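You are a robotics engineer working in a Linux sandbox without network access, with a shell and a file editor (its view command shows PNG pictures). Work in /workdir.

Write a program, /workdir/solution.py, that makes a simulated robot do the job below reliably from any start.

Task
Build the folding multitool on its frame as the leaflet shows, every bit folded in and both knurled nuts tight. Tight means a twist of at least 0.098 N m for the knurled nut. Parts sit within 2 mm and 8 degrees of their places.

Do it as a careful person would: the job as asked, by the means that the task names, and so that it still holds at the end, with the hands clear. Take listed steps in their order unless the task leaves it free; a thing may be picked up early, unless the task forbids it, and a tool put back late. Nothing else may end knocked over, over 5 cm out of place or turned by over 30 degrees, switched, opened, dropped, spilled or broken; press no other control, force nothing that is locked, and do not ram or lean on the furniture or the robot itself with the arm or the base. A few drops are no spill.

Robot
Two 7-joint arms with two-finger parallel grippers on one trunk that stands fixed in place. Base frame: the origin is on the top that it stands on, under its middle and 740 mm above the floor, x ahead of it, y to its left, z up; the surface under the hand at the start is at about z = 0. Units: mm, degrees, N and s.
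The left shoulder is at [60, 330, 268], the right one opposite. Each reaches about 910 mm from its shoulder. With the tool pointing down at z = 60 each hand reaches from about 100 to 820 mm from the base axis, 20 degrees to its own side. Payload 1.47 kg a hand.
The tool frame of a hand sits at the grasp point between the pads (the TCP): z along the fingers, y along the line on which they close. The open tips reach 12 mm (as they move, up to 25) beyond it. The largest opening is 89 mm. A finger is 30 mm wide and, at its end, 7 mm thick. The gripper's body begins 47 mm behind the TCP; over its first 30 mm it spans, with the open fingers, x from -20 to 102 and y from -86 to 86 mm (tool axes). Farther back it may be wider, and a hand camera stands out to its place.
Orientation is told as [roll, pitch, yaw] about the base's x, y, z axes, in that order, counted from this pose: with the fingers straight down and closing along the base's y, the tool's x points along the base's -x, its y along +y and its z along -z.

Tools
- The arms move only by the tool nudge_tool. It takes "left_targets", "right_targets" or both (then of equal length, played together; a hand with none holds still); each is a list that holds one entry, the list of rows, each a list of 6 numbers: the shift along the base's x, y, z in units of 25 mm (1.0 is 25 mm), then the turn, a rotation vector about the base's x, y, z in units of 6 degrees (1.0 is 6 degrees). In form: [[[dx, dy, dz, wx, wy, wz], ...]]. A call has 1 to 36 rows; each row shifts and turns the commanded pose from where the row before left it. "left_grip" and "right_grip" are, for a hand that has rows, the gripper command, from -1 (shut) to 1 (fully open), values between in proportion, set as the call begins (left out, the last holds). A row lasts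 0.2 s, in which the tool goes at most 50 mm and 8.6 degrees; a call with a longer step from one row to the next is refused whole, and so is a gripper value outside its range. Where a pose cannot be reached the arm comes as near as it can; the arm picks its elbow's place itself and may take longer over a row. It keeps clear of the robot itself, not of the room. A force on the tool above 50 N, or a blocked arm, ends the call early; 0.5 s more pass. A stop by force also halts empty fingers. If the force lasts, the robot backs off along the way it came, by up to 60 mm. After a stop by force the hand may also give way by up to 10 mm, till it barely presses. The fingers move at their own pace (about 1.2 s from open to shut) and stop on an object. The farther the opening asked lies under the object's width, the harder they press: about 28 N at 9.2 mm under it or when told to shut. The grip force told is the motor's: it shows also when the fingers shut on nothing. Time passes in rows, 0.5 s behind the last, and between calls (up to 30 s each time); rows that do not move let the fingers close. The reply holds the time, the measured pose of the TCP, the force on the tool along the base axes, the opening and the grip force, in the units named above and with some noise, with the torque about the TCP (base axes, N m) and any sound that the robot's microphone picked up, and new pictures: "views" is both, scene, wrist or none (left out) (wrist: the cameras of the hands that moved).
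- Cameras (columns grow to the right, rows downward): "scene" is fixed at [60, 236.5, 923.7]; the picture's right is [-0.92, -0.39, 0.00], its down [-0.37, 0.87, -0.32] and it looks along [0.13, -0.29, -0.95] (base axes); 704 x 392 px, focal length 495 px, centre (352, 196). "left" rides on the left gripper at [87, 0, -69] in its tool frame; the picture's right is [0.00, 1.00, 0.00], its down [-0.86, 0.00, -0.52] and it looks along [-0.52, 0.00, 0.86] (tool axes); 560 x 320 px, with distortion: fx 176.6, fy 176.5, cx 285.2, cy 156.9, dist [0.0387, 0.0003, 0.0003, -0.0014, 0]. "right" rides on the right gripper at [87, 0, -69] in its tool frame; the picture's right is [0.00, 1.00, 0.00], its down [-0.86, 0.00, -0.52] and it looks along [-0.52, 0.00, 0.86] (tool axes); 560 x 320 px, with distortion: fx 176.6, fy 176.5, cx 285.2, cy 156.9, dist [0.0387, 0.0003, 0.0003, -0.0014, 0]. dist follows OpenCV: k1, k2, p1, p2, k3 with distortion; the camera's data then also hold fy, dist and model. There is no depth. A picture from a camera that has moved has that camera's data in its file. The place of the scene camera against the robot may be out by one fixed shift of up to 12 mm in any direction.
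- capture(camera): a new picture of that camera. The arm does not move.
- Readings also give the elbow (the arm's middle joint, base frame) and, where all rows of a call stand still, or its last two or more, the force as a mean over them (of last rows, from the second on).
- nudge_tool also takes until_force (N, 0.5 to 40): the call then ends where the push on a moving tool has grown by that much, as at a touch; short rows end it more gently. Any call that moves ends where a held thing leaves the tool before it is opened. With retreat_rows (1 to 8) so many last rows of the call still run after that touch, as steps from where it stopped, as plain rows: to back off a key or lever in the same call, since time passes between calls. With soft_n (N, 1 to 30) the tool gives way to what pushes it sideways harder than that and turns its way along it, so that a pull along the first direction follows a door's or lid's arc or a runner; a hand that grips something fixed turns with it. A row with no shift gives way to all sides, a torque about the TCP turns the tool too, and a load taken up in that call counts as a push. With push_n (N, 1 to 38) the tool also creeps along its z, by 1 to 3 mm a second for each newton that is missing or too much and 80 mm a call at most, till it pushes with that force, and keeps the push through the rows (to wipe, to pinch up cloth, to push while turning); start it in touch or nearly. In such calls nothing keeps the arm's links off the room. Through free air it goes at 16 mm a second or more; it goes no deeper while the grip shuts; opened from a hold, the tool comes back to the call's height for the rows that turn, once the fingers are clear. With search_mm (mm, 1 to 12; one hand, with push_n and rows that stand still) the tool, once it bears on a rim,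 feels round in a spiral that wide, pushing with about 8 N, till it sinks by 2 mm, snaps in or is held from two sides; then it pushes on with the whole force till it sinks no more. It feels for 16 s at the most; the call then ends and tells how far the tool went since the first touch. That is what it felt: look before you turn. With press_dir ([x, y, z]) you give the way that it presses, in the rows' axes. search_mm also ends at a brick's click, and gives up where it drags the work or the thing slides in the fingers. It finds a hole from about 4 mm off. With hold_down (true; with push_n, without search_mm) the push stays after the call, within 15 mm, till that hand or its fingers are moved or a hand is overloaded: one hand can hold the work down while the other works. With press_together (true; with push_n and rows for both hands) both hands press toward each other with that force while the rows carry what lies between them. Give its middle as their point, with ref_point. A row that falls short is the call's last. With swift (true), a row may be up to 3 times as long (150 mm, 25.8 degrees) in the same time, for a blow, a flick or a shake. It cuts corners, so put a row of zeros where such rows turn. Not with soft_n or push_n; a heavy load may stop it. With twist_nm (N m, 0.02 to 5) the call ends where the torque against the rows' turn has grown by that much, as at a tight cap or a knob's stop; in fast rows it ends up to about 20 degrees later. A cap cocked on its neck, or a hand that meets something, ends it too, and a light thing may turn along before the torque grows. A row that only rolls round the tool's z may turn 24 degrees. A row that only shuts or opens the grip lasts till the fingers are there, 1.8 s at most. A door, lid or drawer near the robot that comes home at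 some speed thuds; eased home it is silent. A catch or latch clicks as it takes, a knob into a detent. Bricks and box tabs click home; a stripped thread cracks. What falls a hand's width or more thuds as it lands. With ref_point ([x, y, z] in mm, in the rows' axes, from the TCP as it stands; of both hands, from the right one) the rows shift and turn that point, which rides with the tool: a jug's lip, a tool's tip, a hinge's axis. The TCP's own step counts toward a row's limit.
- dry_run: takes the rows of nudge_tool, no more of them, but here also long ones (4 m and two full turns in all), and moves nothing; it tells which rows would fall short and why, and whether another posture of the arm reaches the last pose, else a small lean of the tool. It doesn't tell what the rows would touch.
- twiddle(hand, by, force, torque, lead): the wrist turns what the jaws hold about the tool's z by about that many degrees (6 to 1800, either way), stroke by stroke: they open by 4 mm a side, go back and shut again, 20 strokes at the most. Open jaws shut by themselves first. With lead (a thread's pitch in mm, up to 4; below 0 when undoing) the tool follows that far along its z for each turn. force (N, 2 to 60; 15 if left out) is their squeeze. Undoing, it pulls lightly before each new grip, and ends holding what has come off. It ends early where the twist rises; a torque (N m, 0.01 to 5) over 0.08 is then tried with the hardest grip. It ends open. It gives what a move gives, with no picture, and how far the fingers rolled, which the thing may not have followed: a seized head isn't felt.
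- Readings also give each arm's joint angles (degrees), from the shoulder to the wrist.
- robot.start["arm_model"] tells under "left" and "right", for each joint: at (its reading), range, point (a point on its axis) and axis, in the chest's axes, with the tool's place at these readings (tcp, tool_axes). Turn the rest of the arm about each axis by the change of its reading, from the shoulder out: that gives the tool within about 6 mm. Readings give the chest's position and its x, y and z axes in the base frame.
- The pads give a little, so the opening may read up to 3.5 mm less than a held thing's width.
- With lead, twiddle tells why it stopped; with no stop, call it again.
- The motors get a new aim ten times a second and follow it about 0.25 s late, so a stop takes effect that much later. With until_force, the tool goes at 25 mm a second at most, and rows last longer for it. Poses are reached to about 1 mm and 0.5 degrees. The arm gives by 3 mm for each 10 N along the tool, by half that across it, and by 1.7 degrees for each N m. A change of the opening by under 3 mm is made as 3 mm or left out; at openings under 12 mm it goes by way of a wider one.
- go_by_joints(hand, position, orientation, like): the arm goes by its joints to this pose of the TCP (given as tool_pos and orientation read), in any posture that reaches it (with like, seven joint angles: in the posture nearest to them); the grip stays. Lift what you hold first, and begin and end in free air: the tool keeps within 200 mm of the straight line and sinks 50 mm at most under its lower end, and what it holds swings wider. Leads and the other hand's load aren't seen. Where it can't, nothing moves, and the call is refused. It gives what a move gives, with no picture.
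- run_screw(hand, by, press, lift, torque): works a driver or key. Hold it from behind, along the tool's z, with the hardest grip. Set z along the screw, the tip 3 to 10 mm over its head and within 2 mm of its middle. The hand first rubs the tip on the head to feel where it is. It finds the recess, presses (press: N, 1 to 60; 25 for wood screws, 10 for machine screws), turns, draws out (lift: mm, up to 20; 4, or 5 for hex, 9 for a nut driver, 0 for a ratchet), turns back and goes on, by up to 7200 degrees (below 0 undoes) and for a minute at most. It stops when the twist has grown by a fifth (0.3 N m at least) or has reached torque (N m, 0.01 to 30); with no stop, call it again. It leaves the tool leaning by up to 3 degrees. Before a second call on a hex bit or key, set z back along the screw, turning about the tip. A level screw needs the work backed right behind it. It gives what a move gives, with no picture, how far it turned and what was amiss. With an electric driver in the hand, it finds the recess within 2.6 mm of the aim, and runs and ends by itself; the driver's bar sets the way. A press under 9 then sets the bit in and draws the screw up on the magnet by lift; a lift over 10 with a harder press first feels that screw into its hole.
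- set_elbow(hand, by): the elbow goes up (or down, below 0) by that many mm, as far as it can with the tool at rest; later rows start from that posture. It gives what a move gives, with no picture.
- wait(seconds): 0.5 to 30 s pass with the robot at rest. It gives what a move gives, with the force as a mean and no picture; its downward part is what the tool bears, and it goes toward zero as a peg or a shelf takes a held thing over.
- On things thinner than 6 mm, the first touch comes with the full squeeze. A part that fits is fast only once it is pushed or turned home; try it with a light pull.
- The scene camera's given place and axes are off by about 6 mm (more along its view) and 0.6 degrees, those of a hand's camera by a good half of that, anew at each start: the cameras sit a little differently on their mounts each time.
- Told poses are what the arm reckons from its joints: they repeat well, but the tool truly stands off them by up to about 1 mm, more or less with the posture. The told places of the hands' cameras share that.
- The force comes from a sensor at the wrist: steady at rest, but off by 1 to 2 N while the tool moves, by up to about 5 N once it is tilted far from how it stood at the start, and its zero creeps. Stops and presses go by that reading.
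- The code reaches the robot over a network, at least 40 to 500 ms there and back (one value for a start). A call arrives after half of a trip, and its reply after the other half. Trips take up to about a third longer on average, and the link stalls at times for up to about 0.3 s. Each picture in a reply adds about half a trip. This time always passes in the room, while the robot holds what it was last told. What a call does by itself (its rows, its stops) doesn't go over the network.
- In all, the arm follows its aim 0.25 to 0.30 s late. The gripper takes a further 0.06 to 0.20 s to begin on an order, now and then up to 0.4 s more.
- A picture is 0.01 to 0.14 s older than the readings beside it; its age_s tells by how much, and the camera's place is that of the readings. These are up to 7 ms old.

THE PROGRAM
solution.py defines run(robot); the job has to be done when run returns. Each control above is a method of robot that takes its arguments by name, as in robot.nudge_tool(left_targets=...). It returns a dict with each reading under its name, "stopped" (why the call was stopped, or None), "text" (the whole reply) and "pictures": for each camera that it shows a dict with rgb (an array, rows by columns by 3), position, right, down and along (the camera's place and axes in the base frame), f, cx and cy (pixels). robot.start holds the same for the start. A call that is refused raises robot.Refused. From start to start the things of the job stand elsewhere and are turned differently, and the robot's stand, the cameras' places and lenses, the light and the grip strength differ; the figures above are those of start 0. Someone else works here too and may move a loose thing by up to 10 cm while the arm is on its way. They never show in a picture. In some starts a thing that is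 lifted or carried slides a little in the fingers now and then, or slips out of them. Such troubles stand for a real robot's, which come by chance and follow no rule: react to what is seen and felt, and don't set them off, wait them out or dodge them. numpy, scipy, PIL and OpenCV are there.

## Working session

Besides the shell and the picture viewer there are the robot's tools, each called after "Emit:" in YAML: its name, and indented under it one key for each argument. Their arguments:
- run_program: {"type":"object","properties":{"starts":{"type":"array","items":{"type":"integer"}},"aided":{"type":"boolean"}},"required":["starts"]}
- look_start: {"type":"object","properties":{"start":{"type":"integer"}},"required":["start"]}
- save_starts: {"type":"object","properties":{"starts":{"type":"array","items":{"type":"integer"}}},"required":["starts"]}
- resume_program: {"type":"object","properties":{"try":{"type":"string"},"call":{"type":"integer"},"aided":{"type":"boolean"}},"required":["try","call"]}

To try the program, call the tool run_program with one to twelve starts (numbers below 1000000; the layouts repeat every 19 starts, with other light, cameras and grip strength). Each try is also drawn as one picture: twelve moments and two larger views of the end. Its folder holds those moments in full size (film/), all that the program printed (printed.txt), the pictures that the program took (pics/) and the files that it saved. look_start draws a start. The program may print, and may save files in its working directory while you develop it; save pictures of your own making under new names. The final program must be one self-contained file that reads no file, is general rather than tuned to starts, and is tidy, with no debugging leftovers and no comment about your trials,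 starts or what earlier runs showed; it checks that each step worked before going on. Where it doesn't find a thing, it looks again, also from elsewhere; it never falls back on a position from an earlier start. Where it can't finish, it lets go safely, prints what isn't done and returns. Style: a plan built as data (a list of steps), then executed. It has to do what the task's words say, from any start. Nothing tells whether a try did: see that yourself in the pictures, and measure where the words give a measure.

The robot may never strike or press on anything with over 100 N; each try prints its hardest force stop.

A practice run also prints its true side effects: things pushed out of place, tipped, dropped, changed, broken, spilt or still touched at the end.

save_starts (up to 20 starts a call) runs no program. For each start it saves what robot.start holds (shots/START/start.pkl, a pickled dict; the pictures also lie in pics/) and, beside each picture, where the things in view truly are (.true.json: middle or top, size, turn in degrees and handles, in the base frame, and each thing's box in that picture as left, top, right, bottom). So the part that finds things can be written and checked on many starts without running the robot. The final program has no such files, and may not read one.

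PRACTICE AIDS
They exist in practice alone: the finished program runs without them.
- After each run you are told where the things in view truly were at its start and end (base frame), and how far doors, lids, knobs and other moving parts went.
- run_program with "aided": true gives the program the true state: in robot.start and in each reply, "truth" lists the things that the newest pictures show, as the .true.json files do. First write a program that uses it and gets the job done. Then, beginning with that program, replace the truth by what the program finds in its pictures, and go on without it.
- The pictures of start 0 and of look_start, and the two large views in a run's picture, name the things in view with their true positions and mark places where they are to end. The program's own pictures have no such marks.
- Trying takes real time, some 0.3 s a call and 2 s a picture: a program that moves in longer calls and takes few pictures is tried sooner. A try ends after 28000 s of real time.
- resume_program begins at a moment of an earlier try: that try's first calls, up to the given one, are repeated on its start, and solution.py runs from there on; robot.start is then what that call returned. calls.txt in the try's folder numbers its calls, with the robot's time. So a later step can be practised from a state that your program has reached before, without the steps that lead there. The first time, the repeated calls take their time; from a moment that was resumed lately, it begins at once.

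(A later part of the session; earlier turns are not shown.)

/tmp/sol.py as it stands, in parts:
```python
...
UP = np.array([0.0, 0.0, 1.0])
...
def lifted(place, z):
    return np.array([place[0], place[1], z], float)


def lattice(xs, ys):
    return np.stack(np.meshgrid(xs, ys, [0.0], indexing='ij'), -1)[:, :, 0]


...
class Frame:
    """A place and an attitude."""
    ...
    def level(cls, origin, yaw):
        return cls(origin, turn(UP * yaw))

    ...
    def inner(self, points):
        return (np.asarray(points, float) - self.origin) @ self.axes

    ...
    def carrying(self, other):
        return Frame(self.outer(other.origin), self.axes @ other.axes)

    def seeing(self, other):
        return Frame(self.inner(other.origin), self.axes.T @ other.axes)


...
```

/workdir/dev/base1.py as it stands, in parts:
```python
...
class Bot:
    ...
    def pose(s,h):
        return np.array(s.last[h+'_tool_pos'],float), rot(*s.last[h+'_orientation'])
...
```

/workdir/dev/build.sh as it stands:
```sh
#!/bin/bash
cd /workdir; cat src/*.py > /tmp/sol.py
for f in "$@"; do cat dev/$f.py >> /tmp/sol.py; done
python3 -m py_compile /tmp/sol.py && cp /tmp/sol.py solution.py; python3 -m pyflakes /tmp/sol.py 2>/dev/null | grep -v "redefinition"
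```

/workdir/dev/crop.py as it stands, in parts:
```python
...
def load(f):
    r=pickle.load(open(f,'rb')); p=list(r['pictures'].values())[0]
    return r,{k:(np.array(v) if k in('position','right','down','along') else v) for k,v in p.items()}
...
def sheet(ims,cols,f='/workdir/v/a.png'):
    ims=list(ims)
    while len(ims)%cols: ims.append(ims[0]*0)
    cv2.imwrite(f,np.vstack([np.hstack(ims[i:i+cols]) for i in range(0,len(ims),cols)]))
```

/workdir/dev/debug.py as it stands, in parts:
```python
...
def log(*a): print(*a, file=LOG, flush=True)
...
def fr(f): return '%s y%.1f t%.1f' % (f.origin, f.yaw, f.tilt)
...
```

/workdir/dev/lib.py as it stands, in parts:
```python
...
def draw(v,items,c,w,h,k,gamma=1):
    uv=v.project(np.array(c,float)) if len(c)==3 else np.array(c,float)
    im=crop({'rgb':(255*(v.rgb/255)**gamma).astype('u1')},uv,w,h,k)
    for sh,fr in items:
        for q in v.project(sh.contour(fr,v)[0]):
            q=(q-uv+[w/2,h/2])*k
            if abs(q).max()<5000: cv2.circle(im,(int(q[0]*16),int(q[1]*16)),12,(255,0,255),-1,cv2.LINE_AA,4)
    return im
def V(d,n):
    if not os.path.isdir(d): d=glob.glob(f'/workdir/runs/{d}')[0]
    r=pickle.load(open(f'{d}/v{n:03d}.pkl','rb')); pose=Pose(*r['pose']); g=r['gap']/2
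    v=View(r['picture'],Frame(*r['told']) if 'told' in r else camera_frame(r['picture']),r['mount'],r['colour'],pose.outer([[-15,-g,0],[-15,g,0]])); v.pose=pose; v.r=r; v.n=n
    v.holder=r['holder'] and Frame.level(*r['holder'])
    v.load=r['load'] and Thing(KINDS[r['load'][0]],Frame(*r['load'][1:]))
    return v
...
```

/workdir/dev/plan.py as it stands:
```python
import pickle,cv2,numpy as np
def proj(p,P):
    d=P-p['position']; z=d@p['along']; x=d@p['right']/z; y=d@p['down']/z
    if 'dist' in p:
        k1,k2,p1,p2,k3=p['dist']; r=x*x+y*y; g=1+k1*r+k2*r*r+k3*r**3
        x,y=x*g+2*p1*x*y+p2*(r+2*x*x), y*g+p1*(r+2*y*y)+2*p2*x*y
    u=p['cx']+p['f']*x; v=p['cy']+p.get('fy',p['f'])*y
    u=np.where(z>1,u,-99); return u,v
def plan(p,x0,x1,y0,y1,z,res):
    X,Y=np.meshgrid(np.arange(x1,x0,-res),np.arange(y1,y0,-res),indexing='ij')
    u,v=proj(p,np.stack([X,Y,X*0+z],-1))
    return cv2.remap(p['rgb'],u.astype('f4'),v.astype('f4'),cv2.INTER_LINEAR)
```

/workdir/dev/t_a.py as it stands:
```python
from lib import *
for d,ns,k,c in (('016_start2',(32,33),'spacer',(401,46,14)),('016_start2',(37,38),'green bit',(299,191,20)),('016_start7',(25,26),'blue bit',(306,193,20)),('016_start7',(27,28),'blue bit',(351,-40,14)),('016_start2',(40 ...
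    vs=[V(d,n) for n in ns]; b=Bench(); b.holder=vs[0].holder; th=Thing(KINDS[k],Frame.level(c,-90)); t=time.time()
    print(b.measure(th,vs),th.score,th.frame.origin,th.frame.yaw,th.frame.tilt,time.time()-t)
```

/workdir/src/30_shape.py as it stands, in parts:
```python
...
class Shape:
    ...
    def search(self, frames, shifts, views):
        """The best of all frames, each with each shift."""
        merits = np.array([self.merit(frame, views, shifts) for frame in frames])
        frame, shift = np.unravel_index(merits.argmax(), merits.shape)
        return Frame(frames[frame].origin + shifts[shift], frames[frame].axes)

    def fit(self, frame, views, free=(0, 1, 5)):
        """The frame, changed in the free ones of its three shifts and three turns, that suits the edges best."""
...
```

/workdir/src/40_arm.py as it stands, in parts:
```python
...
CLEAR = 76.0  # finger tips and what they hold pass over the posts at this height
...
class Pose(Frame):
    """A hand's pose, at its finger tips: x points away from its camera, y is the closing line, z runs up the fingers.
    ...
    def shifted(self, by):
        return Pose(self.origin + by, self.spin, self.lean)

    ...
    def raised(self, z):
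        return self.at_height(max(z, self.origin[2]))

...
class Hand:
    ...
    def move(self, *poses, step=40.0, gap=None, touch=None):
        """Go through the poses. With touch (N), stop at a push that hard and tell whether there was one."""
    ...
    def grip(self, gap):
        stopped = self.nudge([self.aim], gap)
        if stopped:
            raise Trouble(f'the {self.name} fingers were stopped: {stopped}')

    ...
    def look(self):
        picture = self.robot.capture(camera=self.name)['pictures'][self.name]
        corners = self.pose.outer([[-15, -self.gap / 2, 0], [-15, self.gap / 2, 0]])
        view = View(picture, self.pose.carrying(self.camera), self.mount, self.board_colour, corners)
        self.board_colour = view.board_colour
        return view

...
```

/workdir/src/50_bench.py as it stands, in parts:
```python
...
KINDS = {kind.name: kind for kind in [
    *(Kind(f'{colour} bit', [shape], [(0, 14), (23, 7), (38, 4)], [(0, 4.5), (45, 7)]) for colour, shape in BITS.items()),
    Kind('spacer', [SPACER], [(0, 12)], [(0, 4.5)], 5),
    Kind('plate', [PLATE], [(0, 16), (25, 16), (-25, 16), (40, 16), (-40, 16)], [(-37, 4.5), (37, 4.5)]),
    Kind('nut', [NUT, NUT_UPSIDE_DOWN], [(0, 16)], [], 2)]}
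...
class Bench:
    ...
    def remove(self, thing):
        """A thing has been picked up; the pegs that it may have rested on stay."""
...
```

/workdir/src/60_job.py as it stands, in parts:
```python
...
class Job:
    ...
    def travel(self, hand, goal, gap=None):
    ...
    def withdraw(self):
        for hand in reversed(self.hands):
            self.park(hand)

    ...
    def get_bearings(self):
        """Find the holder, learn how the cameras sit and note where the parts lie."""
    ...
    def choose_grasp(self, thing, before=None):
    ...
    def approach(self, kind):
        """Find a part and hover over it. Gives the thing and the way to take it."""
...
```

```bash
cd /workdir; grep -l search_mm dev/*.py; grep -h "search_mm" dev/*.py | head -5; cat dev/crop.py; cat > /tmp/a.py <<'E'
from lib import *
ims=[]
for n in (26,29,35,42,53,59,81,84):
    v=V('018_start3',n); e=v.pose.carrying(v.load.frame); sh=v.load.shape
    s=sh.fit(sh.search([e],lattice(np.arange(-5,5.1,.5),[0]).reshape(-1,3)@v.pose.axes.T,[v]),[v],(0,1))
    s3=sh.fit(s,[v],(0,1,2))
    print(n,v.load.kind.name,v.pose.inner(s.origin)-v.load.frame.origin,v.pose.inner(s3.origin)-v.load.frame.origin)
    ims.append(draw(v,[],e.origin,44,44,8,0.6)); ims.append(draw(v,[(sh,e)],e.origin,44,44,8,0.6))
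sheet(ims,4)
E
cd dev; python3 /tmp/a.py 2>&1 || PYTHONPATH=/workdir/dev python3 /tmp/a.py
```

```text
dev/exp1.py
        h.move(still=3,push_n=5,search_mm=3); h.rep('search')
import pickle,cv2,numpy as np,sys
sys.path.insert(0,'/workdir/dev')
from plan import proj
def load(f):
    r=pickle.load(open(f,'rb')); p=list(r['pictures'].values())[0]
    return r,{k:(np.array(v) if k in('position','right','down','along') else v) for k,v in p.items()}
def crop(p,uv,w,h,k):
    M=np.float32([[k,0,-(uv[0]-w/2)*k],[0,k,-(uv[1]-h/2)*k]])
    return cv2.warpAffine(np.ascontiguousarray(p['rgb'][...,::-1]),M,(int(w*k),int(h*k)),flags=cv2.INTER_CUBIC)
def sheet(ims,cols,f='/workdir/v/a.png'):
    ims=list(ims)
    while len(ims)%cols: ims.append(ims[0]*0)
    cv2.imwrite(f,np.vstack([np.hstack(ims[i:i+cols]) for i in range(0,len(ims),cols)]))
Traceback (most recent call last):
  File "/tmp/a.py", line 1, in <module>
    from lib import *
ModuleNotFoundError: No module named 'lib'Traceback (most recent call last):
  File "/tmp/a.py", line 1, in <module>
    from lib import *
  File "/workdir/dev/lib.py", line 3, in <module>
    exec(''.join(open(f).read() for f in sorted(glob.glob('/workdir/src/*.py'))))
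    ~~~~^^^^^^^^^^^^^^^^^^^^^^^^^^^^^^^^^^^^^^^^^^^^^^^^^^^^^^^^^^^^^^^^^^^^^^^^^
  File "<string>", line 5, in <module>
ModuleNotFoundError: No module named 'cv2'
```

```bash
cd /workdir; echo $PYTHONPATH; cp /tmp/a.py dev/t_a.py; python3 dev/t_a.py; grep -n -B12 -A8 search_mm dev/exp1.py | cut -c1-200
```

```text
26 blue bit [0.46 0.31 0.  ] [ 11.69   0.01 -10.97]
29 spacer [ 1.14  0.41 -0.  ] [ 1.92  0.41 -0.77]
35 spacer [ 1.04  0.55 -0.  ] [ 3.68  0.63 -2.57]
42 spacer [ 1.41  0.47 -0.  ] [ 3.13  0.52 -1.67]
53 orange bit [ 1.75  0.32 -0.  ] [ 6.59  0.31 -6.15]
59 spacer [ 1.65  0.3  -0.  ] [1.48 0.29 0.16]
81 nut [1.06 0.37 0.  ] [-0.98  0.32  1.75]
84 nut [ 0.72  0.32 -0.  ] [0.11 0.29 0.58]
6-    h.move(Pose([*xy,76],yaw))
7-    n=h.settle(Pose([*xy,z+8],yaw))
8-    h.move(h.pose.at_height(z),step=3,until_force=6); h.grip(0); h.rep('grasp %d'%n); h.shot(name+'_grasp')
9-    h.move(h.pose.shifted(UP*8),step=4); h.move(h.pose.at_height(72))
10-def place(h,F,xy,yaw,z,gap,name,point=(0,0,0),nut=False):
11-    h.move(over(F,yaw,72),step=25,still=1); h.rep('stage'); h.shot(name+'_stage')
12-    h.move(Pose([*xy,70],yaw),step=25)
13-    n=h.settle(Pose([*xy,66],yaw),point); h.rep('settled %d'%n)
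14-    if nut: return
15-    st=h.move(h.pose.at_height(55),step=1,until_force=8); h.rep('enter')
16-    if st:
17-        h.shot(name+'_stuck')
18:        h.move(still=3,push_n=5,search_mm=3); h.rep('search')
19-    h.move(h.pose.at_height(z),step=3,until_force=8); h.rep('down')
20-    h.grip(gap); h.move(h.pose.at_height(76),over(F,yaw),still=1); r=h.shot(name+'_after')
21-    print(name,[(t['centre'],t['yaw'],t['tilt']) for t in tr(r,name.split('_')[0])],file=LOG)
22-def run(robot):
23-    L,R=Hand(robot,'left'),Hand(robot,'right')
24-    F=np.array(tr(robot.start,'frame')[0]['centre'][:2]); nuts=[t['centre'] for t in tr(robot.start,'nut')]
25-    print(F,nuts)
26-    park(R)
```

View /workdir/v/a.png

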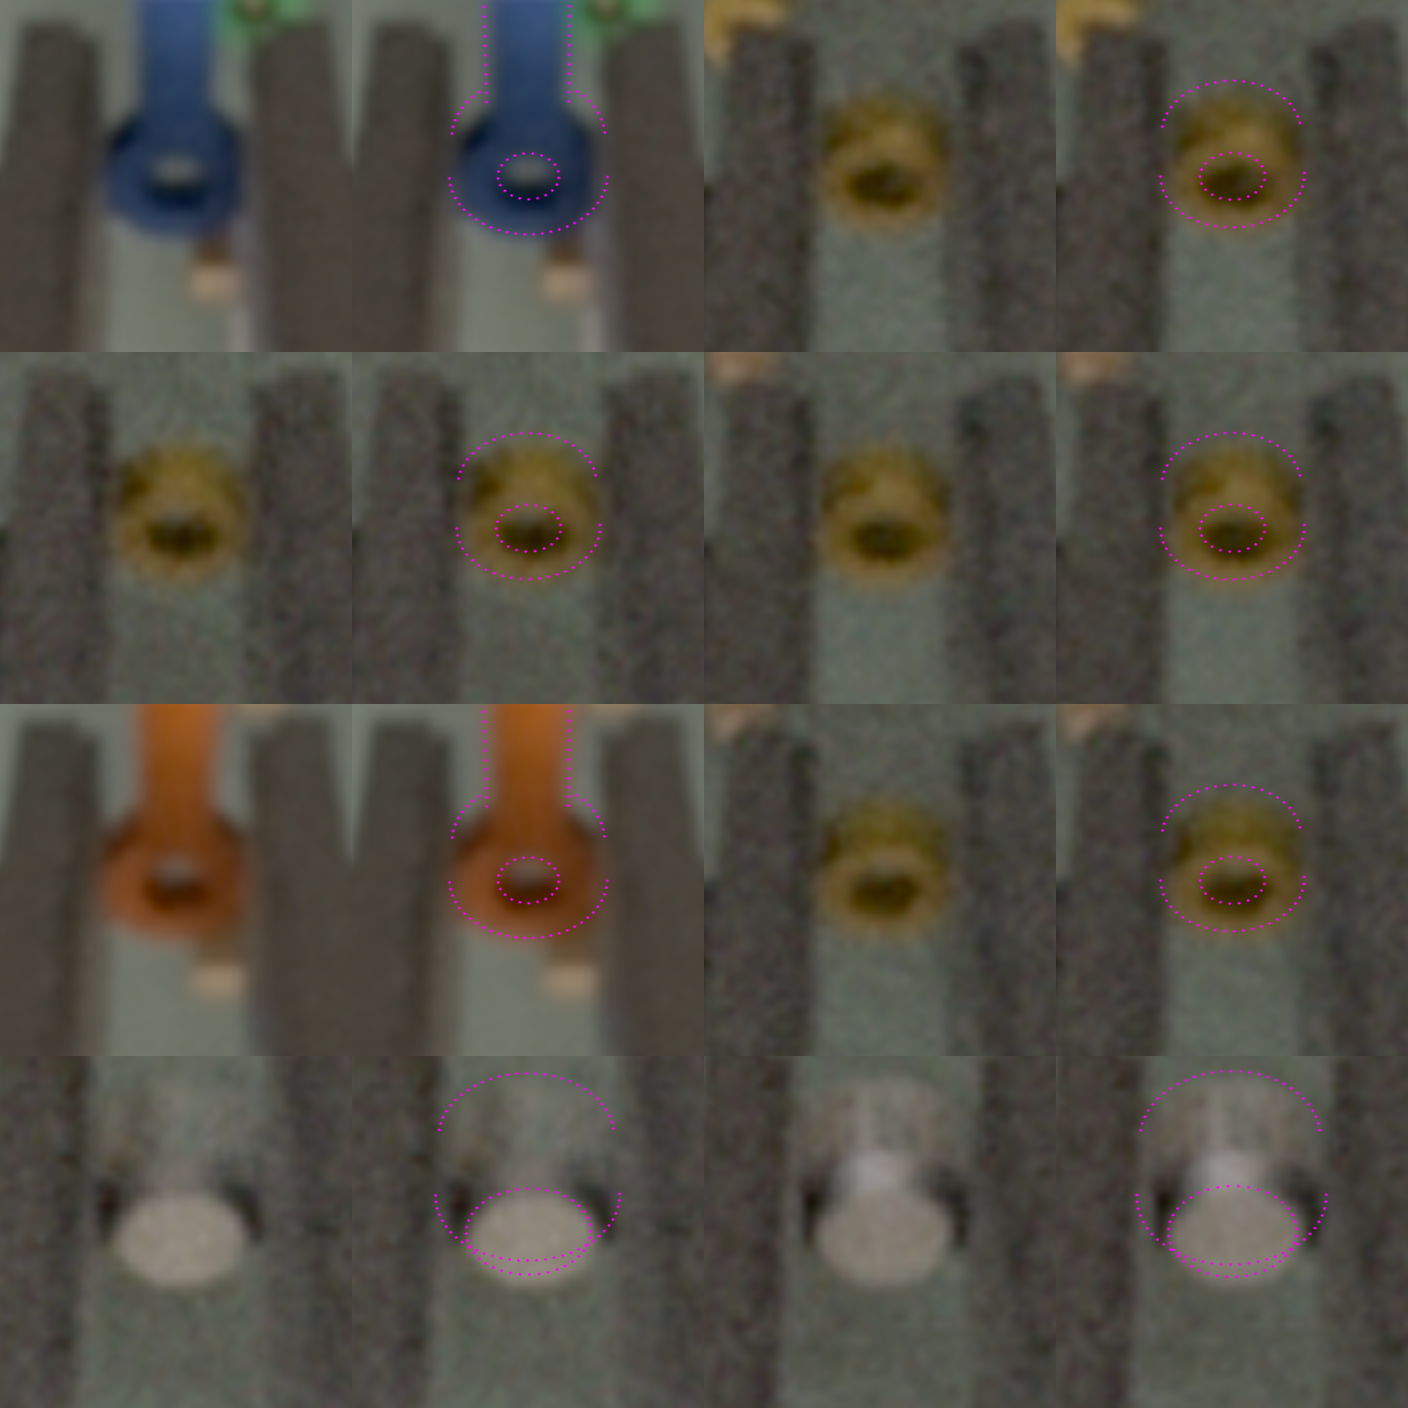

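```bash
cd /workdir; cat > dev/exp6.py <<'E'

def run(robot):
    job = Job(robot); job.withdraw(); job.get_bearings()
    def see(tag, hand, fr, shape):
        v = hand.look(); s = shape.fit(shape.search([fr], lattice(np.arange(-3,3.1,.5),[0]).reshape(-1,3) @ hand.pose.axes.T, [v]), [v], (0,1))
        log('SEE', tag, v.n, hand.name, 'inhand', hand.pose.inner(s.origin), 'diff', hand.pose.inner(s.origin) - hand.pose.inner(fr.origin), 'gap', hand.gap)
    for name in ('spacer', 'spacer', 'blue bit', 'orange bit', 'spacer', 'nut'):
        try:
            thing, grasp = job.approach(KINDS[name]); hand, pose = grasp.hand, grasp.pose
            if thing.frame.tilt > 1:
                thing.frame = Frame.level(lifted(thing.frame.origin, 26), thing.frame.yaw); grasp = job.choose_grasp(thing, grasp); hand, pose = grasp.hand, grasp.pose
            see('hover', hand, thing.frame, thing.shape)
            job.travel(hand, pose.shifted(14 * UP), grasp.gap); see('near', hand, thing.frame, thing.shape)
            hand.move(pose, step=2); see('open', hand, thing.frame, thing.shape)
            hand.grip(0); see('shut', hand, thing.frame, thing.shape)
            seat = hand.pose.seeing(thing.frame)
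            hand.move(hand.aim.shifted(8 * UP), step=4); see('lift', hand, hand.pose.carrying(seat), thing.shape)
            hand.move(hand.aim.raised(CLEAR), step=25); see('high', hand, hand.pose.carrying(seat), thing.shape)
            hand.move(pose.shifted(5 * UP), step=25); hand.move(pose.shifted(-3 * UP), step=1, touch=3)
            log('TOUCH', hand.pose.carrying(seat).origin[2] - thing.frame.origin[2])
            hand.move(hand.aim.shifted(1 * UP)); hand.grip(25); hand.move(hand.aim.raised(CLEAR)); job.bench.loose.remove(thing)
        except Trouble as t: log('TROUBLE', t)
E
dev/build.sh debug exp6
```

```text
(no output)
```

Emit:
run_program:
  starts: [2,7]
  aided: true

```text
start 2: the program ran to its end; ended at 232 s after 243 calls; force stops 0; side effects: none; picture: runs/019_start2/film.png
truly, at the start (base frame, mm): blue hex bit middle [355.0, 263.0, 24.0], turned -90.0 degrees; green star bit middle [300.0, 163.0, 24.0], turned -90.0 degrees; red hex bit middle [245.0, 263.0, 24.0], turned -90.0 degrees; purple cross bit middle [410.0, 163.0, 24.0], turned -90.0 degrees; brass spacer middle [293.0, -65.0, 24.0], turned -90.0 degrees; orange hex bit middle [300.0, 263.0, 24.0], turned -90.0 degrees; brass spacer middle [293.0, -110.0, 24.0], turned -90.0 degrees; black side plate middle [405.0, -115.0, 23.0], turned -90.0 degrees; knurled nut middle [461.0, 45.0, 14.0], turned -85.0 degrees; knurled nut middle [205.0, -31.0, 14.0], turned 86.0 degrees; multitool leaflet middle [597.0, 56.0, 133.0], turned -90.0 degrees; multitool frame middle [310.0, 45.0, 45.0], turned -90.0 degrees; multitool job board middle [335.0, 45.0, 14.0], turned -90.0 degrees
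truly, at the end (base frame, mm): blue hex bit middle [355.0, 264.0, 24.0], turned -91.0 degrees; brass spacer middle [246.0, -65.0, 24.0], turned -90.0 degrees; green star bit middle [300.0, 163.0, 24.0], turned -90.0 degrees; red hex bit middle [245.0, 263.0, 24.0], turned -90.0 degrees; purple cross bit middle [410.0, 163.0, 24.0], turned -90.0 degrees; brass spacer middle [294.0, -65.0, 24.0], turned -89.0 degrees; orange hex bit middle [300.0, 263.0, 24.0], turned -89.0 degrees; brass spacer middle [294.0, -110.0, 24.0], turned -91.0 degrees; black side plate middle [405.0, -115.0, 23.0], turned -90.0 degrees; knurled nut middle [461.0, 45.0, 14.0], turned -85.0 degrees; knurled nut middle [206.0, -30.0, 14.0], turned 84.0 degrees; multitool frame middle [310.0, 45.0, 45.0], turned -90.0 degrees; multitool job board middle [335.0, 45.0, 14.0], turned -90.0 degrees; multitool leaflet middle [597.0, 56.0, 133.0], turned -90.0 degrees

start 7: the program ran to its end; ended at 318 s after 255 calls; force stops 0; side effects: none; picture: runs/019_start7/film.png
truly, at the start (base frame, mm): blue hex bit middle [305.0, 164.0, 24.0], turned -90.0 degrees; brass spacer middle [195.0, -165.0, 24.0], turned -90.0 degrees; green star bit middle [250.0, 63.0, 24.0], turned -90.0 degrees; brass spacer middle [195.0, -210.0, 24.0], turned -90.0 degrees; red hex bit middle [195.0, 163.0, 24.0], turned -90.0 degrees; brass spacer middle [195.0, -255.0, 24.0], turned -90.0 degrees; purple cross bit middle [360.0, 64.0, 24.0], turned -90.0 degrees; brass spacer middle [243.0, -165.0, 24.0], turned -90.0 degrees; orange hex bit middle [250.0, 163.0, 24.0], turned -90.0 degrees; brass spacer middle [243.0, -210.0, 24.0], turned -90.0 degrees; black side plate middle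 [355.0, -215.0, 23.0], turned -90.0 degrees; knurled nut middle [389.0, -395.0, 5.0], turned 136.0 degrees; knurled nut middle [218.0, 0.0, 14.0], turned -124.0 degrees; multitool leaflet middle [547.0, -36.0, 133.0], turned -88.0 degrees; multitool frame middle [260.0, -55.0, 45.0], turned -90.0 degrees; multitool job board middle [285.0, -55.0, 14.0], turned -90.0 degrees
truly, at the end (base frame, mm): blue hex bit middle [305.0, 163.0, 24.0], turned -89.0 degrees; brass spacer middle [195.0, -165.0, 24.0], turned -90.0 degrees; green star bit middle [250.0, 64.0, 24.0], turned -90.0 degrees; brass spacer middle [195.0, -210.0, 24.0], turned -90.0 degrees; red hex bit middle [195.0, 163.0, 24.0], turned -90.0 degrees; brass spacer middle [195.0, -255.0, 24.0], turned -90.0 degrees; purple cross bit middle [360.0, 64.0, 24.0], turned -90.0 degrees; brass spacer middle [243.0, -165.0, 24.0], turned -90.0 degrees; orange hex bit middle [250.0, 163.0, 24.0], turned -90.0 degrees; brass spacer middle [243.0, -210.0, 24.0], turned -90.0 degrees; black side plate middle [355.0, -215.0, 23.0], turned -90.0 degrees; knurled nut middle [389.0, -395.0, 5.0], turned 136.0 degrees; knurled nut middle [217.0, 0.0, 14.0], turned -122.0 degrees; multitool frame middle [260.0, -55.0, 45.0], turned -90.0 degrees; multitool job board middle [285.0, -55.0, 14.0], turned -90.0 degrees; multitool leaflet middle [547.0, -36.0, 133.0], turned -88.0 degrees
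```

```bash
cd /workdir; for s in 2 7; do grep -E "^SEE|^TOUCH|^MEAS|^CAL|TROUBLE" runs/019_start$s/log.txt | cut -c1-150; done
```

```text
CAL right [ 1.6  -3.42 -8.37  0.36  0.15 -0.24] [310.3   45.16  29.  ] y90.0 t0.0
CAL left [-0.76  0.48 -2.22 -0.13  0.32 -0.09] [310.15  44.95  29.  ] y90.0 t0.0
MEAS spacer 0 True 1.83 [293.39 -64.76  26.  ] y0.0 t0.0 [24, 25] TRUE [293.0, -65.0, 24.0] y-90.0 t0
SEE hover 26 right inhand [ -1.23  -0.91 -49.7 ] diff [-0.05 -0.24  0.  ] gap 23.5
SEE near 27 right inhand [ 0.41 -0.77 -8.  ] diff [ 0.93 -0.26 -0.  ] gap 23.5
SEE open 28 right inhand [ 0.6  -0.74  5.7 ] diff [ 0.96 -0.43 -0.  ] gap 23.5
SEE shut 29 right inhand [ 0.98 -0.09  5.7 ] diff [1.25 0.12 0.  ] gap 12.0
SEE lift 30 right inhand [1.11 0.13 5.7 ] diff [ 1.38  0.34 -0.  ] gap 12.0
SEE high 31 right inhand [-1.29 -1.38  5.7 ] diff [-1.02 -1.17 -0.  ] gap 12.0
TOUCH 0.19934247392443893
MEAS spacer 0 True 1.76 [245.5  -64.71  26.  ] y0.0 t0.0 [32, 33] TRUE [245.0, -65.0, 24.0] y-90.0 t0
SEE hover 34 right inhand [ -0.61   1.41 -50.  ] diff [ 0.68 -0.21 -0.  ] gap 22.4
SEE near 35 right inhand [ 0.65 -0.39 -8.4 ] diff [ 1.19 -0.33  0.  ] gap 22.4
SEE open 36 right inhand [ 1.69 -0.1   5.6 ] diff [ 1.78 -0.26  0.  ] gap 22.4
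SEE shut 37 right inhand [ 1.76 -0.16  5.6 ] diff [ 1.84 -0.22  0.  ] gap 12.0
SEE lift 38 right inhand [ 1.88 -0.21  5.6 ] diff [ 1.97 -0.28  0.  ] gap 12.0
SEE high 39 right inhand [ 2.03 -0.44  5.6 ] diff [ 2.12 -0.5   0.  ] gap 12.0
TOUCH -0.10000000000000142
MEAS blue bit 0 True 1.75 [355.1 289.6  26. ] y-89.8 t0.0 [40, 41] TRUE [355.0, 263.0, 24.0] y-90.0 t0
SEE hover 42 left inhand [ -1.07   1.49 -50.  ] diff [ 0.76  0.31 -0.  ] gap 24.9
SEE near 43 left inhand [ 1.29 -0.1  -8.7 ] diff [1.29 0.04 0.  ] gap 24.9
SEE open 44 left inhand [1.75 0.52 5.5 ] diff [1.54 0.28 0.  ] gap 24.9
SEE shut 45 left inhand [2.26 0.01 5.4 ] diff [ 2.05 -0.23 -0.  ] gap 13.7
SEE lift 46 left inhand [2.58 0.05 5.4 ] diff [ 2.37 -0.18 -0.  ] gap 13.7
SEE high 47 left inhand [1.49 0.05 5.4 ] diff [ 1.29 -0.19 -0.  ] gap 13.7
TOUCH -0.29999999999999716
MEAS orange bit 0 True 1.75 [300.47 289.71  26.  ] y-89.2 t0.0 [48, 49] TRUE [300.0, 263.0, 24.0] y-90.0 t0
SEE hover 50 left inhand [ -4.63   1.2  -50.1 ] diff [0.97 0.27 0.  ] gap 25.2
SEE near 51 left inhand [ 1.42 -0.08 -8.2 ] diff [1.42 0.43 0.  ] gap 25.2
SEE open 52 left inhand [ 1.25 -0.06  5.3 ] diff [1.26 0.58 0.  ] gap 25.2
SEE shut 53 left inhand [1.86 0.2  6.2 ] diff [1.95 0.64 0.  ] gap 13.7
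SEE lift 54 left inhand [1.9  0.19 6.2 ] diff [2.   0.63 0.  ] gap 13.7
SEE high 55 left inhand [0.99 0.3  6.2 ] diff [1.09 0.74 0.  ] gap 13.7
TOUCH 2.8984681743707412
MEAS spacer 0 True 1.86 [ 293.37 -109.86   26.  ] y0.0 t0.0 [56, 57] TRUE [293.0, -110.0, 24.0] y-90.0 t0
SEE hover 58 right inhand [  0.54  -1.11 -50.3 ] diff [ 0.77 -0.15  0.  ] gap 22.7
SEE near 59 right inhand [ 0.93  0.06 -8.1 ] diff [ 1.07 -0.01  0.  ] gap 22.4
SEE open 60 right inhand [ 1.07 -0.33  5.1 ] diff [ 1.11 -0.17  0.  ] gap 22.4
SEE shut 61 right inhand [1.33 0.12 5.1 ] diff [ 1.47  0.29 -0.  ] gap 12.0
SEE lift 62 right inhand [1.37 0.07 5.1 ] diff [ 1.51  0.23 -0.  ] gap 12.0
SEE high 63 right inhand [ 1.39 -0.03  5.1 ] diff [ 1.53  0.13 -0.  ] gap 12.0
TOUCH -0.09963546771835752
MEAS nut 0 True 1.81 [205.63 -30.88  19.5 ] y0.0 t0.0 [64, 65] TRUE [205.0, -31.0, 14.0] y86.0 t0
SEE hover 66 right inhand [  2.16   1.31 -56.69] diff [ 0.39 -0.44  0.  ] gap 25.5
SEE near 67 right inhand [ 1.77 -0.23 -5.4 ] diff [ 1.24 -0.51 -0.  ] gap 25.5
SEE open 68 right inhand [ 0.96 -0.65  9.7 ] diff [ 1.61 -0.61 -0.  ] gap 25.5
SEE shut 69 right inhand [ 0.88 -0.1   9.6 ] diff [1.41 0.08 0.  ] gap 15.7
SEE lift 70 right inhand [ 0.89 -0.15  9.6 ] diff [1.42 0.02 0.  ] gap 15.7
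SEE high 71 right inhand [ 0.7  -0.08  9.6 ] diff [1.23 0.09 0.  ] gap 15.7
TOUCH 0.29999999999999716
CAL right [ 1.8   6.03  6.89  0.33 -0.24 -0.13] [260.03 -55.29  29.  ] y90.1 t0.0
CAL left [-1.64 -1.63  3.04  0.26  0.24  0.25] [260.08 -55.    29.  ] y90.0 t0.0
MEAS spacer 0 True 1.72 [ 242.9  -165.14   26.  ] y0.0 t0.0 [25, 26] TRUE [243.0, -165.0, 24.0] y-90.0 t0
SEE hover 27 right inhand [  0.54   1.48 -50.4 ] diff [0.53 0.47 0.  ] gap 23.5
SEE near 28 right inhand [ 1.4  0.4 -8.4] diff [1.61 0.54 0.  ] gap 23.5
SEE open 29 right inhand [1.85 0.26 6.2 ] diff [1.6  0.65 0.  ] gap 23.5
SEE shut 30 right inhand [2.12 0.77 6.1 ] diff [1.78 1.17 0.  ] gap 12.1
SEE lift 31 right inhand [2.28 0.71 6.1 ] diff [1.93 1.11 0.  ] gap 12.1
SEE high 32 right inhand [-0.93 -0.22  6.1 ] diff [-1.27  0.18  0.  ] gap 12.1
TOUCH 2.6000000000000014
MEAS spacer 0 True 1.75 [ 194.78 -165.01   26.  ] y0.0 t0.0 [33, 34] TRUE [195.0, -165.0, 24.0] y-90.0 t0
SEE hover 35 right inhand [ -0.23   1.29 -50.1 ] diff [ 0.32  0.44 -0.  ] gap 22.9
SEE near 36 right inhand [ 0.89  1.13 -8.7 ] diff [ 1.44  0.9  -0.  ] gap 22.9
SEE open 37 right inhand [2.04 0.62 5.7 ] diff [ 1.67  0.67 -0.  ] gap 22.9
SEE shut 38 right inhand [2.14 0.57 5.8 ] diff [ 1.87  0.53 -0.  ] gap 12.1
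SEE lift 39 right inhand [2.2  0.58 5.8 ] diff [ 1.92  0.53 -0.  ] gap 12.1
SEE high 40 right inhand [2.31 0.46 5.8 ] diff [ 2.03  0.42 -0.  ] gap 12.1
TOUCH -3.552713678800501e-15
MEAS blue bit 0 True 1.81 [304.45 189.98  26.  ] y-90.1 t24.0 [41, 42] TRUE [305.0, 164.0, 24.0] y-90.0 t0
SEE hover 43 left inhand [ -2.34   0.58 -49.5 ] diff [ 0.21 -0.43  0.  ] gap 24.9
SEE near 44 left inhand [ 0.7  -0.89 -8.3 ] diff [ 1.07 -0.77  0.  ] gap 24.9
SEE open 45 left inhand [ 1.21 -0.63  5.7 ] diff [ 1.46 -0.54  0.  ] gap 24.9
SEE shut 46 left inhand [ 1.13 -0.3   5.6 ] diff [ 1.25 -0.41  0.  ] gap 13.6
SEE lift 47 left inhand [ 1.3  -0.25  5.6 ] diff [ 1.42 -0.36  0.  ] gap 13.6
SEE high 48 left inhand [ 0.83 -0.36  5.6 ] diff [ 0.95 -0.48  0.  ] gap 13.6
TOUCH 2.1997750107242453
MEAS orange bit 0 True 1.76 [250.21 190.29  26.  ] y-88.4 t0.0 [49, 50] TRUE [250.0, 163.0, 24.0] y-90.0 t0
SEE hover 51 left inhand [ -2.42  -2.01 -49.9 ] diff [0.02 0.21 0.  ] gap 25.3
SEE near 52 left inhand [ 0.13 -0.08 -8.8 ] diff [0.5  0.09 0.  ] gap 25.3
SEE open 53 left inhand [1.1  0.45 5.6 ] diff [ 1.34  0.29 -0.  ] gap 25.3
SEE shut 54 left inhand [1.1  0.23 5.6 ] diff [ 1.2   0.07 -0.  ] gap 13.6
SEE lift 55 left inhand [1.18 0.37 5.6 ] diff [ 1.29  0.22 -0.  ] gap 13.6
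SEE high 56 left inhand [0.78 0.24 5.6 ] diff [ 0.89  0.09 -0.  ] gap 13.6
TOUCH 2.6999999999999957
MEAS spacer 0 True 1.72 [ 242.66 -209.75   26.  ] y0.0 t0.0 [57, 58] TRUE [243.0, -210.0, 24.0] y-90.0 t0
SEE hover 59 right inhand [  0.07   0.53 -49.8 ] diff [0.72 0.64 0.  ] gap 22.4
SEE near 60 right inhand [ 1.93  0.99 -8.5 ] diff [1.78 0.87 0.  ] gap 22.4
SEE open 61 right inhand [1.9  0.92 5.5 ] diff [2.02 0.73 0.  ] gap 22.4
SEE shut 62 right inhand [2.3  0.71 5.4 ] diff [2.42 0.62 0.  ] gap 12.1
SEE lift 63 right inhand [2.62 0.71 5.4 ] diff [2.73 0.62 0.  ] gap 12.1
SEE high 64 right inhand [2.33 0.73 5.4 ] diff [2.45 0.63 0.  ] gap 12.1
TOUCH -0.29999999999999716
MEAS nut 0 True 1.75 [217.57  -0.37  19.5 ] y0.0 t0.0 [65, 66] TRUE [218.0, 0.0, 14.0] y-124.0 t0
SEE hover 67 right inhand [  1.21   1.98 -56.71] diff [ 0.66  0.46 -0.  ] gap 25.5
SEE near 68 right inhand [ 2.4   0.05 -5.5 ] diff [2.4  0.65 0.  ] gap 25.5
SEE open 69 right inhand [2.57 0.22 9.2 ] diff [3.06 0.71 0.  ] gap 25.5
SEE shut 70 right inhand [2.43 0.48 9.2 ] diff [2.82 0.95 0.  ] gap 15.2
SEE lift 71 right inhand [2.31 0.51 9.2 ] diff [2.7  0.98 0.  ] gap 15.2
SEE high 72 right inhand [2.11 0.51 9.2 ] diff [2.5  0.98 0.  ] gap 15.2
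TOUCH -0.10000000000000142
```

```bash
cd /workdir; python3 - <<'E'
import json,glob
for t in json.load(open(glob.glob('shots/0/pics/*scene.true.json')[0] if glob.glob('shots/0/pics/*scene.true.json') else glob.glob('shots/0/*scene*.true.json')[0])):
    if 'board' in t['name'] or 'frame' in t['name']: print(t)
E
grep -A4 -E "^POST" runs/018_start3/log.txt | grep -vE "^SEAT|^--|view" | cut -c1-125 | head -90
```

```text
POST 1 [260.04  81.59  65.  ] off [0.3  0.12] merit 0.95 26
    l t108 [259.7  81.   67.7] 90.6 [0.1 0.1] F [0.1, 0.2, 0.1] M [-0.03, 0.01, -0.01] g 13.7 
    l t111 [259.8  80.9  59.2] 90.6 [0.1 0.1] F [0.0, 0.1, 0.0] M [-0.02, 0.0, -0.01] g 13.7 
ON blue bit miss [-0.28 -0.75 -5.1 ]
POST -1 [260.21   7.37  65.  ] off [ 0.5 -0.1] merit 0.88 29
    r t141 [260.8   6.9  68.5] -89.7 [0.3 0.1] F [-0.6, 0.2, -0.2] M [-0.04, -0.09, 0.02] g 12.0 
    r t144 [260.5   7.2  58.3] -90.1 [0.2 0.1] F [0.0, -0.1, -0.2] M [0.01, -0.01, 0.01] g 12.0 
ON spacer miss [ 0.24  0.5  -6.3 ]
POST -1 [260.37   7.81  65.  ] off [0.66 0.34] merit 0.83 32
    l t181 [260.4   7.7  68.8] 270.7 [-0.1 -0.1] F [0.0, 0.2, 0.1] M [-0.03, 0.01, -0.01] g 13.7 
    l t184 [260.4   8.3  58.6] 270.7 [-0.1 -0.1] F [0.0, 0.2, 0.0] M [-0.02, 0.0, -0.01] g 13.7 
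ON green bit miss [ 0.08  0.01 -6.4 ]
POST 1 [259.05  81.58  65.  ] off [-0.69  0.11] merit 0.84 35
    r t214 [259.4  81.6  68.1] -90.0 [0.1 0.1] F [-0.3, 0.1, 0.1] M [-0.01, -0.04, 0.01] g 12.0 
    r t217 [259.4  81.7  59.7] -90.0 [-0.   0.1] F [-0.1, -0.1, 0.0] M [0.01, -0.01, 0.0] g 12.0 
    r t218 [258.7  82.3  64.4] -90.0 [0.1 0.1] F [-0.1, -0.2, 0.1] M [0.03, -0.03, 0.01] g 12.0 
POST 1 [258.75  81.89  65.  ] off [-0.99  0.42] merit 0.80 36
    r t222 [259.1  81.8  68.6] -90.0 [0.1 0.1] F [-0.8, 0.0, 0.1] M [-0.01, -0.13, 0.0] g 12.0 
    r t225 [259.2  82.2  59. ] -90.0 [-0.   0.1] F [-0.3, 0.1, 0.4] M [-0.01, -0.07, 0.01] g 12.0 
ON spacer miss [ 0.41  0.29 -5.7 ]
POST 1 [259.67  82.02  65.  ] off [-0.07  0.55] merit 0.89 39
    l t262 [259.4  81.3  67.4] 89.2 [-0.  -0.2] F [-0.1, 0.3, 0.3] M [-0.04, -0.02, -0.01] g 14.1 
    l t264 [259.9  81.   57.4] 89.2 [-0.  -0.2] F [-0.4, 0.1, 0.8] M [-0.02, -0.02, 0.0] g 14.1 
ON red bit miss [ 0.23 -0.4  -6.39]
POST -1 [259.73   8.28  65.  ] off [0.02 0.81] merit 0.83 42
    r t294 [259.9   7.1  68.2] -90.0 [-0.1 -0. ] F [-0.5, -0.2, 0.0] M [0.02, -0.07, 0.01] g 12.0 
    r t297 [259.8   7.2  59.4] -90.0 [-0.1 -0. ] F [0.0, 0.0, 0.1] M [0.0, -0.02, 0.01] g 12.0 
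ON spacer miss [ 0.07 -0.24 -5.4 ]
POST -1 [260.09   7.98  65.  ] off [0.38 0.51] merit 0.84 47
    l t355 [260.8   8.   70. ] 272.0 [0. 0.] F [-0.3, 0.2, 0.3] M [-0.04, -0.05, -0.01] g 13.7 
    l t358 [260.8   8.1  60. ] 272.0 [0. 0.] F [-0.4, 0.0, 0.5] M [0.0, -0.03, 0.0] g 13.7 
ON purple bit miss [ 0.71  0.36 -6.  ]
POST 1 [259.3   81.97  65.  ] off [-0.44  0.5 ] merit 0.91 50
    r t389 [258.9  81.8  68.3] -90.0 [ 0.2 -0.1] F [-0.1, -0.3, 0.2] M [0.04, -0.02, 0.0] g 12.0 
    r t392 [259.5  81.   58. ] -90.0 [0.1 0. ] F [0.3, 0.0, 0.1] M [0.04, 0.02, 0.01] g 12.0 
ON spacer miss [ 0.2  -0.42 -6.6 ]
POST 1 [259.55  81.13  65.  ] off [-0.19 -0.34] merit 0.90 53
TROUBLE the orange bit has slid in the fingers
== recover the orange bit has slid in the fingers
    l t420 [260.  168.1  76.5] 90.1 [ 0.  -0.2] F [-0.1, 0.4, 0.2] M [-0.06, -0.01, -0.01] g 13.7 
POST 1 [259.23  81.3   65.  ] off [-0.51 -0.17] merit 0.91 56
    l t446 [258.8  81.8  70.2] 90.3 [0.1 0. ] F [0.2, 0.3, 0.5] M [-0.04, 0.03, -0.01] g 13.7 
    l t448 [259.3  81.7  59.8] 90.8 [0.1 0. ] F [-0.1, 0.1, 0.4] M [-0.01, -0.01, 0.0] g 13.7 
ON orange bit miss [ 0.07  0.47 -6.5 ]
POST -1 [259.6    8.07  65.  ] off [-0.11  0.6 ] merit 0.79 59
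TROUBLE the spacer has slid in the fingers
== recover the spacer has slid in the fingers
    r t478 [259.9 -79.6  75.5] -90.0 [ 0.1 -0.1] F [-0.3, -0.5, 0.3] M [0.06, -0.05, 0.01] g 12.0 
POST -1 [259.56   8.2   65.  ] off [-0.15  0.73] merit 0.81 62
TROUBLE the spacer has slid in the fingers
== recover the spacer has slid in the fingers
    r t502 [260.1 -79.1  76.2] -90.1 [-0.1 -0.1] F [-0.1, -0.3, 0.5] M [0.03, -0.03, 0.01] g 12.0 
POST -1 [259.92   8.41  65.  ] off [0.21 0.94] merit 0.81 65
    r t528 [260.3   8.1  68.5] -90.1 [-0.1 -0.1] F [-0.3, -0.3, 0.6] M [0.03, -0.05, 0.01] g 12.0 
    r t530 [260.5   8.4  65.1] -90.0 [-0.1 -0.1] F [-0.2, -0.4, 1.3] M [0.02, -0.02, 0.02] g 12.0 stopped in row 8 (right han
    r t532 [260.5   7.8  70.2] -90.0 [-0.1 -0.1] F [0.1, -0.4, 0.9] M [0.04, 0.0, 0.01] g 12.0 
POST -1 [259.63   8.5   65.  ] off [-0.08  1.03] merit 0.79 66
    r t536 [260.1   8.2  68.4] -90.0 [ 0.2 -0.1] F [0.0, -0.5, 0.7] M [0.05, 0.0, 0.02] g 12.0 
    r t538 [259.9   7.7  59.5] -90.0 [ 0.2 -0.1] F [-0.1, -0.4, 0.9] M [0.04, -0.02, 0.02] g 12.0 
ON spacer miss [ 0.31 -0.3  -5.8 ]
POST 1 [258.74  82.7   65.  ] off [-1.    1.23] merit 0.86 69
    r t565 [260.3 -79.7  76.3] -90.3 [ 0.1 -0.2] F [0.0, -0.3, 0.6] M [0.04, -0.02, 0.01] g 16.0 
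POST -1 [259.34   8.53  65.  ] off [-0.37  1.06] merit 0.83 70
    r t568 [259.7  45.3  67.9] -89.8 [ 0.1 -0.1] F [0.0, -0.7, 0.7] M [0.09, -0.01, 0.02] g 16.0 
    r t570 [259.5  45.   64. ] -89.8 [ 0.  -0.1] F [-0.5, -0.6, 1.0] M [0.0, -0.06, 0.0] g 16.0 stopped in row 7 (right hand)
    r t571 [259.5  45.   68.9] -89.8 [ 0.1 -0.1] F [-0.3, -0.7, 0.6] M [0.09, -0.04, 0.01] g 16.0 
POST 1 [258.97  82.44  65.  ] off [-0.77  0.97] merit 0.82 71
    r t574 [260.1 -79.   76.2] -89.7 [-0.2  0.2] F [-0.2, -0.4, 0.5] M [0.05, -0.03, 0.01] g 16.0 
POST -1 [259.5    8.64  65.  ] off [-0.21  1.17] merit 0.88 72
    r t577 [258.7  46.2  67.7] -89.6 [-0.1 -0.2] F [-0.1, -0.5, 0.5] M [0.07, -0.02, 0.01] g 16.0 
    r t579 [259.   46.5  64.5] -89.6 [ 0.  -0.2] F [-0.1, -0.7, 1.2] M [0.11, -0.01, 0.01] g 16.0 stopped in row 6 (right han
    r t580 [259.1  45.8  69.1] -89.6 [-0.1 -0.2] F [-0.2, -0.4, 0.5] M [0.05, -0.04, 0.01] g 16.0 
POST 1 [259.31  82.42  65.  ] off [-0.43  0.95] merit 0.90 73
    r t583 [260.  -79.   76.1] -89.9 [0. 0.] F [0.1, -0.6, 0.3] M [0.09, 0.01, 0.01] g 16.0 
POST -1 [258.92   8.59  65.  ] off [-0.79  1.12] merit 0.82 74
    r t586 [259.5  46.   68.1] -90.3 [-0.1  0. ] F [-0.3, -0.5, 0.6] M [0.07, -0.05, 0.02] g 16.0 
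    r t588 [259.7  45.8  64.1] -90.4 [-0.1  0. ] F [-0.4, -1.2, 1.4] M [0.09, -0.03, 0.02] g 16.0 stopped in row 7 (right han
    r t589 [259.7  45.6  68.8] -90.4 [-0.1  0. ] F [-0.3, -0.5, 0.2] M [0.07, -0.05, 0.01] g 16.0 
POST 1 [258.84  82.63  65.  ] off [-0.9   1.16] merit 0.83 77
    r t615 [260.  -79.3  76.4] -89.9 [ 0.1 -0.2] F [-0.3, -0.6, 0.6] M [0.08, -0.05, 0.02] g 16.0 
POST -1 [258.89   8.5   65.  ] off [-0.82  1.03] merit 0.80 78
    r t618 [258.4  45.2  69. ] -89.9 [0. 0.] F [-0.2, -0.5, 0.5] M [0.06, -0.02, 0.02] g 16.0 
    r t620 [259.1  44.9  58.6] -90.0 [0. 0.] F [0.0, -0.7, 0.8] M [0.02, -0.06, 0.02] g 16.0 
ON plate miss [ 0.23 -0.31 -6.9 ]
POST 1 [259.86  81.98  65.  ] off [0.12 0.51] merit 0.93 81
    r t647 [260.   88.3  69.8] -89.9 [ 0.1 -0.1] F [-0.4, -0.4, 0.8] M [0.05, -0.06, 0.02] g 15.5 
    r t649 [259.9  88.5  65. ] -89.9 [ 0.1 -0.1] F [-0.2, -0.8, 1.7] M [0.1, 0.0, 0.01] g 15.5 stopped in row 9 (right hand):
ON nut miss [ 0.08  0.01 -1.49]
POST 1 [258.69  83.31  65.  ] off [-1.05  1.84] merit 0.02 84
    r t735 [258.5  82.8  69.8] -90.0 [ 0.  -0.1] F [0.0, -0.6, 0.9] M [0.07, 0.0, 0.01] g 15.1 Traceback (most recent call last):
  File "<stdin>", line 3, in <module>
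TypeError: string indices must be integers, not 'str'
```

```bash
cd /workdir; python3 - <<'E'
import json,glob
f=glob.glob('shots/0/**/*scene*.true.json',recursive=True)[0]
d=json.load(open(f)); 
for t in (d if isinstance(d,list) else [x for v in d.values() if isinstance(v,list) for x in v]):
    if isinstance(t,dict) and ('board' in t['name'] or 'frame' in t['name']): print(t)
E
cat > dev/exp7.py <<'E'

def run(robot):
    job = Job(robot); job.withdraw(); h = job.hands[0]
    job.travel(h, Pose((280, 0, 110), -90), 12)
    def raw(rows, **k):
        r = robot.nudge_tool(right_targets=[[[a / 25 for a in row] + [0, 0, 0] for row in rows]], **k)
        log('RAW', rows[0], len(rows), k, r['t'], r['right_tool_pos'], r['right_orientation'])
    for _ in range(10): raw([[0, 0, -0.5]])
    for _ in range(6): raw([[0, 0, -0.65]], until_force=5)
    for _ in range(6): raw([[0.3, 0, 0]])
    for _ in range(6): raw([[0, 0, -0.25]] * 2)
    for _ in range(6): raw([[0, 0, -0.5]] * 4)
    for _ in range(6): raw([[0, 0, -0.2]] * 10)
    for _ in range(6): raw([[0, 0, -1.0]])
    for _ in range(4): raw([[0, 0, 0]])
E
dev/build.sh debug exp7
```

```text
{'name': 'multitool frame', 'centre': [260.0, -5.0, 45.0], 'size': [90.0, 16.0, 40.0], 'yaw': -90.0, 'tilt': 0, 'foot_top_z': [25.0, 65.0], 'box': [296, 171, 321, 217]}
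{'name': 'multitool job board', 'centre': [285.0, -5.0, 14.0], 'size': [560.0, 270.0, 29.0], 'yaw': -90.0, 'tilt': 0, 'foot_top_z': [0.0, 29.0], 'box': [168, 59, 413, 361]}
```

Emit:
run_program:
  starts: [2]
  aided: true

```text
start 2: the program ran to its end; ended at 74 s after 58 calls; force stops 0; side effects: none; picture: runs/020_start2/film.png
truly, at the start (base frame, mm): blue hex bit middle [355.0, 263.0, 24.0], turned -90.0 degrees; green star bit middle [300.0, 163.0, 24.0], turned -90.0 degrees; red hex bit middle [245.0, 263.0, 24.0], turned -90.0 degrees; purple cross bit middle [410.0, 163.0, 24.0], turned -90.0 degrees; brass spacer middle [293.0, -65.0, 24.0], turned -90.0 degrees; orange hex bit middle [300.0, 263.0, 24.0], turned -90.0 degrees; brass spacer middle [293.0, -110.0, 24.0], turned -90.0 degrees; black side plate middle [405.0, -115.0, 23.0], turned -90.0 degrees; knurled nut middle [461.0, 45.0, 14.0], turned -85.0 degrees; knurled nut middle [205.0, -31.0, 14.0], turned 86.0 degrees; multitool leaflet middle [597.0, 56.0, 133.0], turned -90.0 degrees; multitool frame middle [310.0, 45.0, 45.0], turned -90.0 degrees; multitool job board middle [335.0, 45.0, 14.0], turned -90.0 degrees
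truly, at the end (base frame, mm): blue hex bit middle [355.0, 263.0, 24.0], turned -90.0 degrees; brass spacer middle [245.0, -65.0, 24.0], turned -90.0 degrees; green star bit middle [300.0, 163.0, 24.0], turned -90.0 degrees; red hex bit middle [245.0, 263.0, 24.0], turned -90.0 degrees; purple cross bit middle [410.0, 163.0, 24.0], turned -90.0 degrees; brass spacer middle [293.0, -65.0, 24.0], turned -90.0 degrees; orange hex bit middle [300.0, 263.0, 24.0], turned -90.0 degrees; brass spacer middle [293.0, -110.0, 24.0], turned -90.0 degrees; black side plate middle [405.0, -115.0, 23.0], turned -90.0 degrees; knurled nut middle [461.0, 45.0, 14.0], turned -85.0 degrees; knurled nut middle [205.0, -31.0, 14.0], turned 86.0 degrees; multitool frame middle [310.0, 45.0, 45.0], turned -90.0 degrees; multitool job board middle [335.0, 45.0, 14.0], turned -90.0 degrees; multitool leaflet middle [597.0, 56.0, 133.0], turned -90.0 degrees
```

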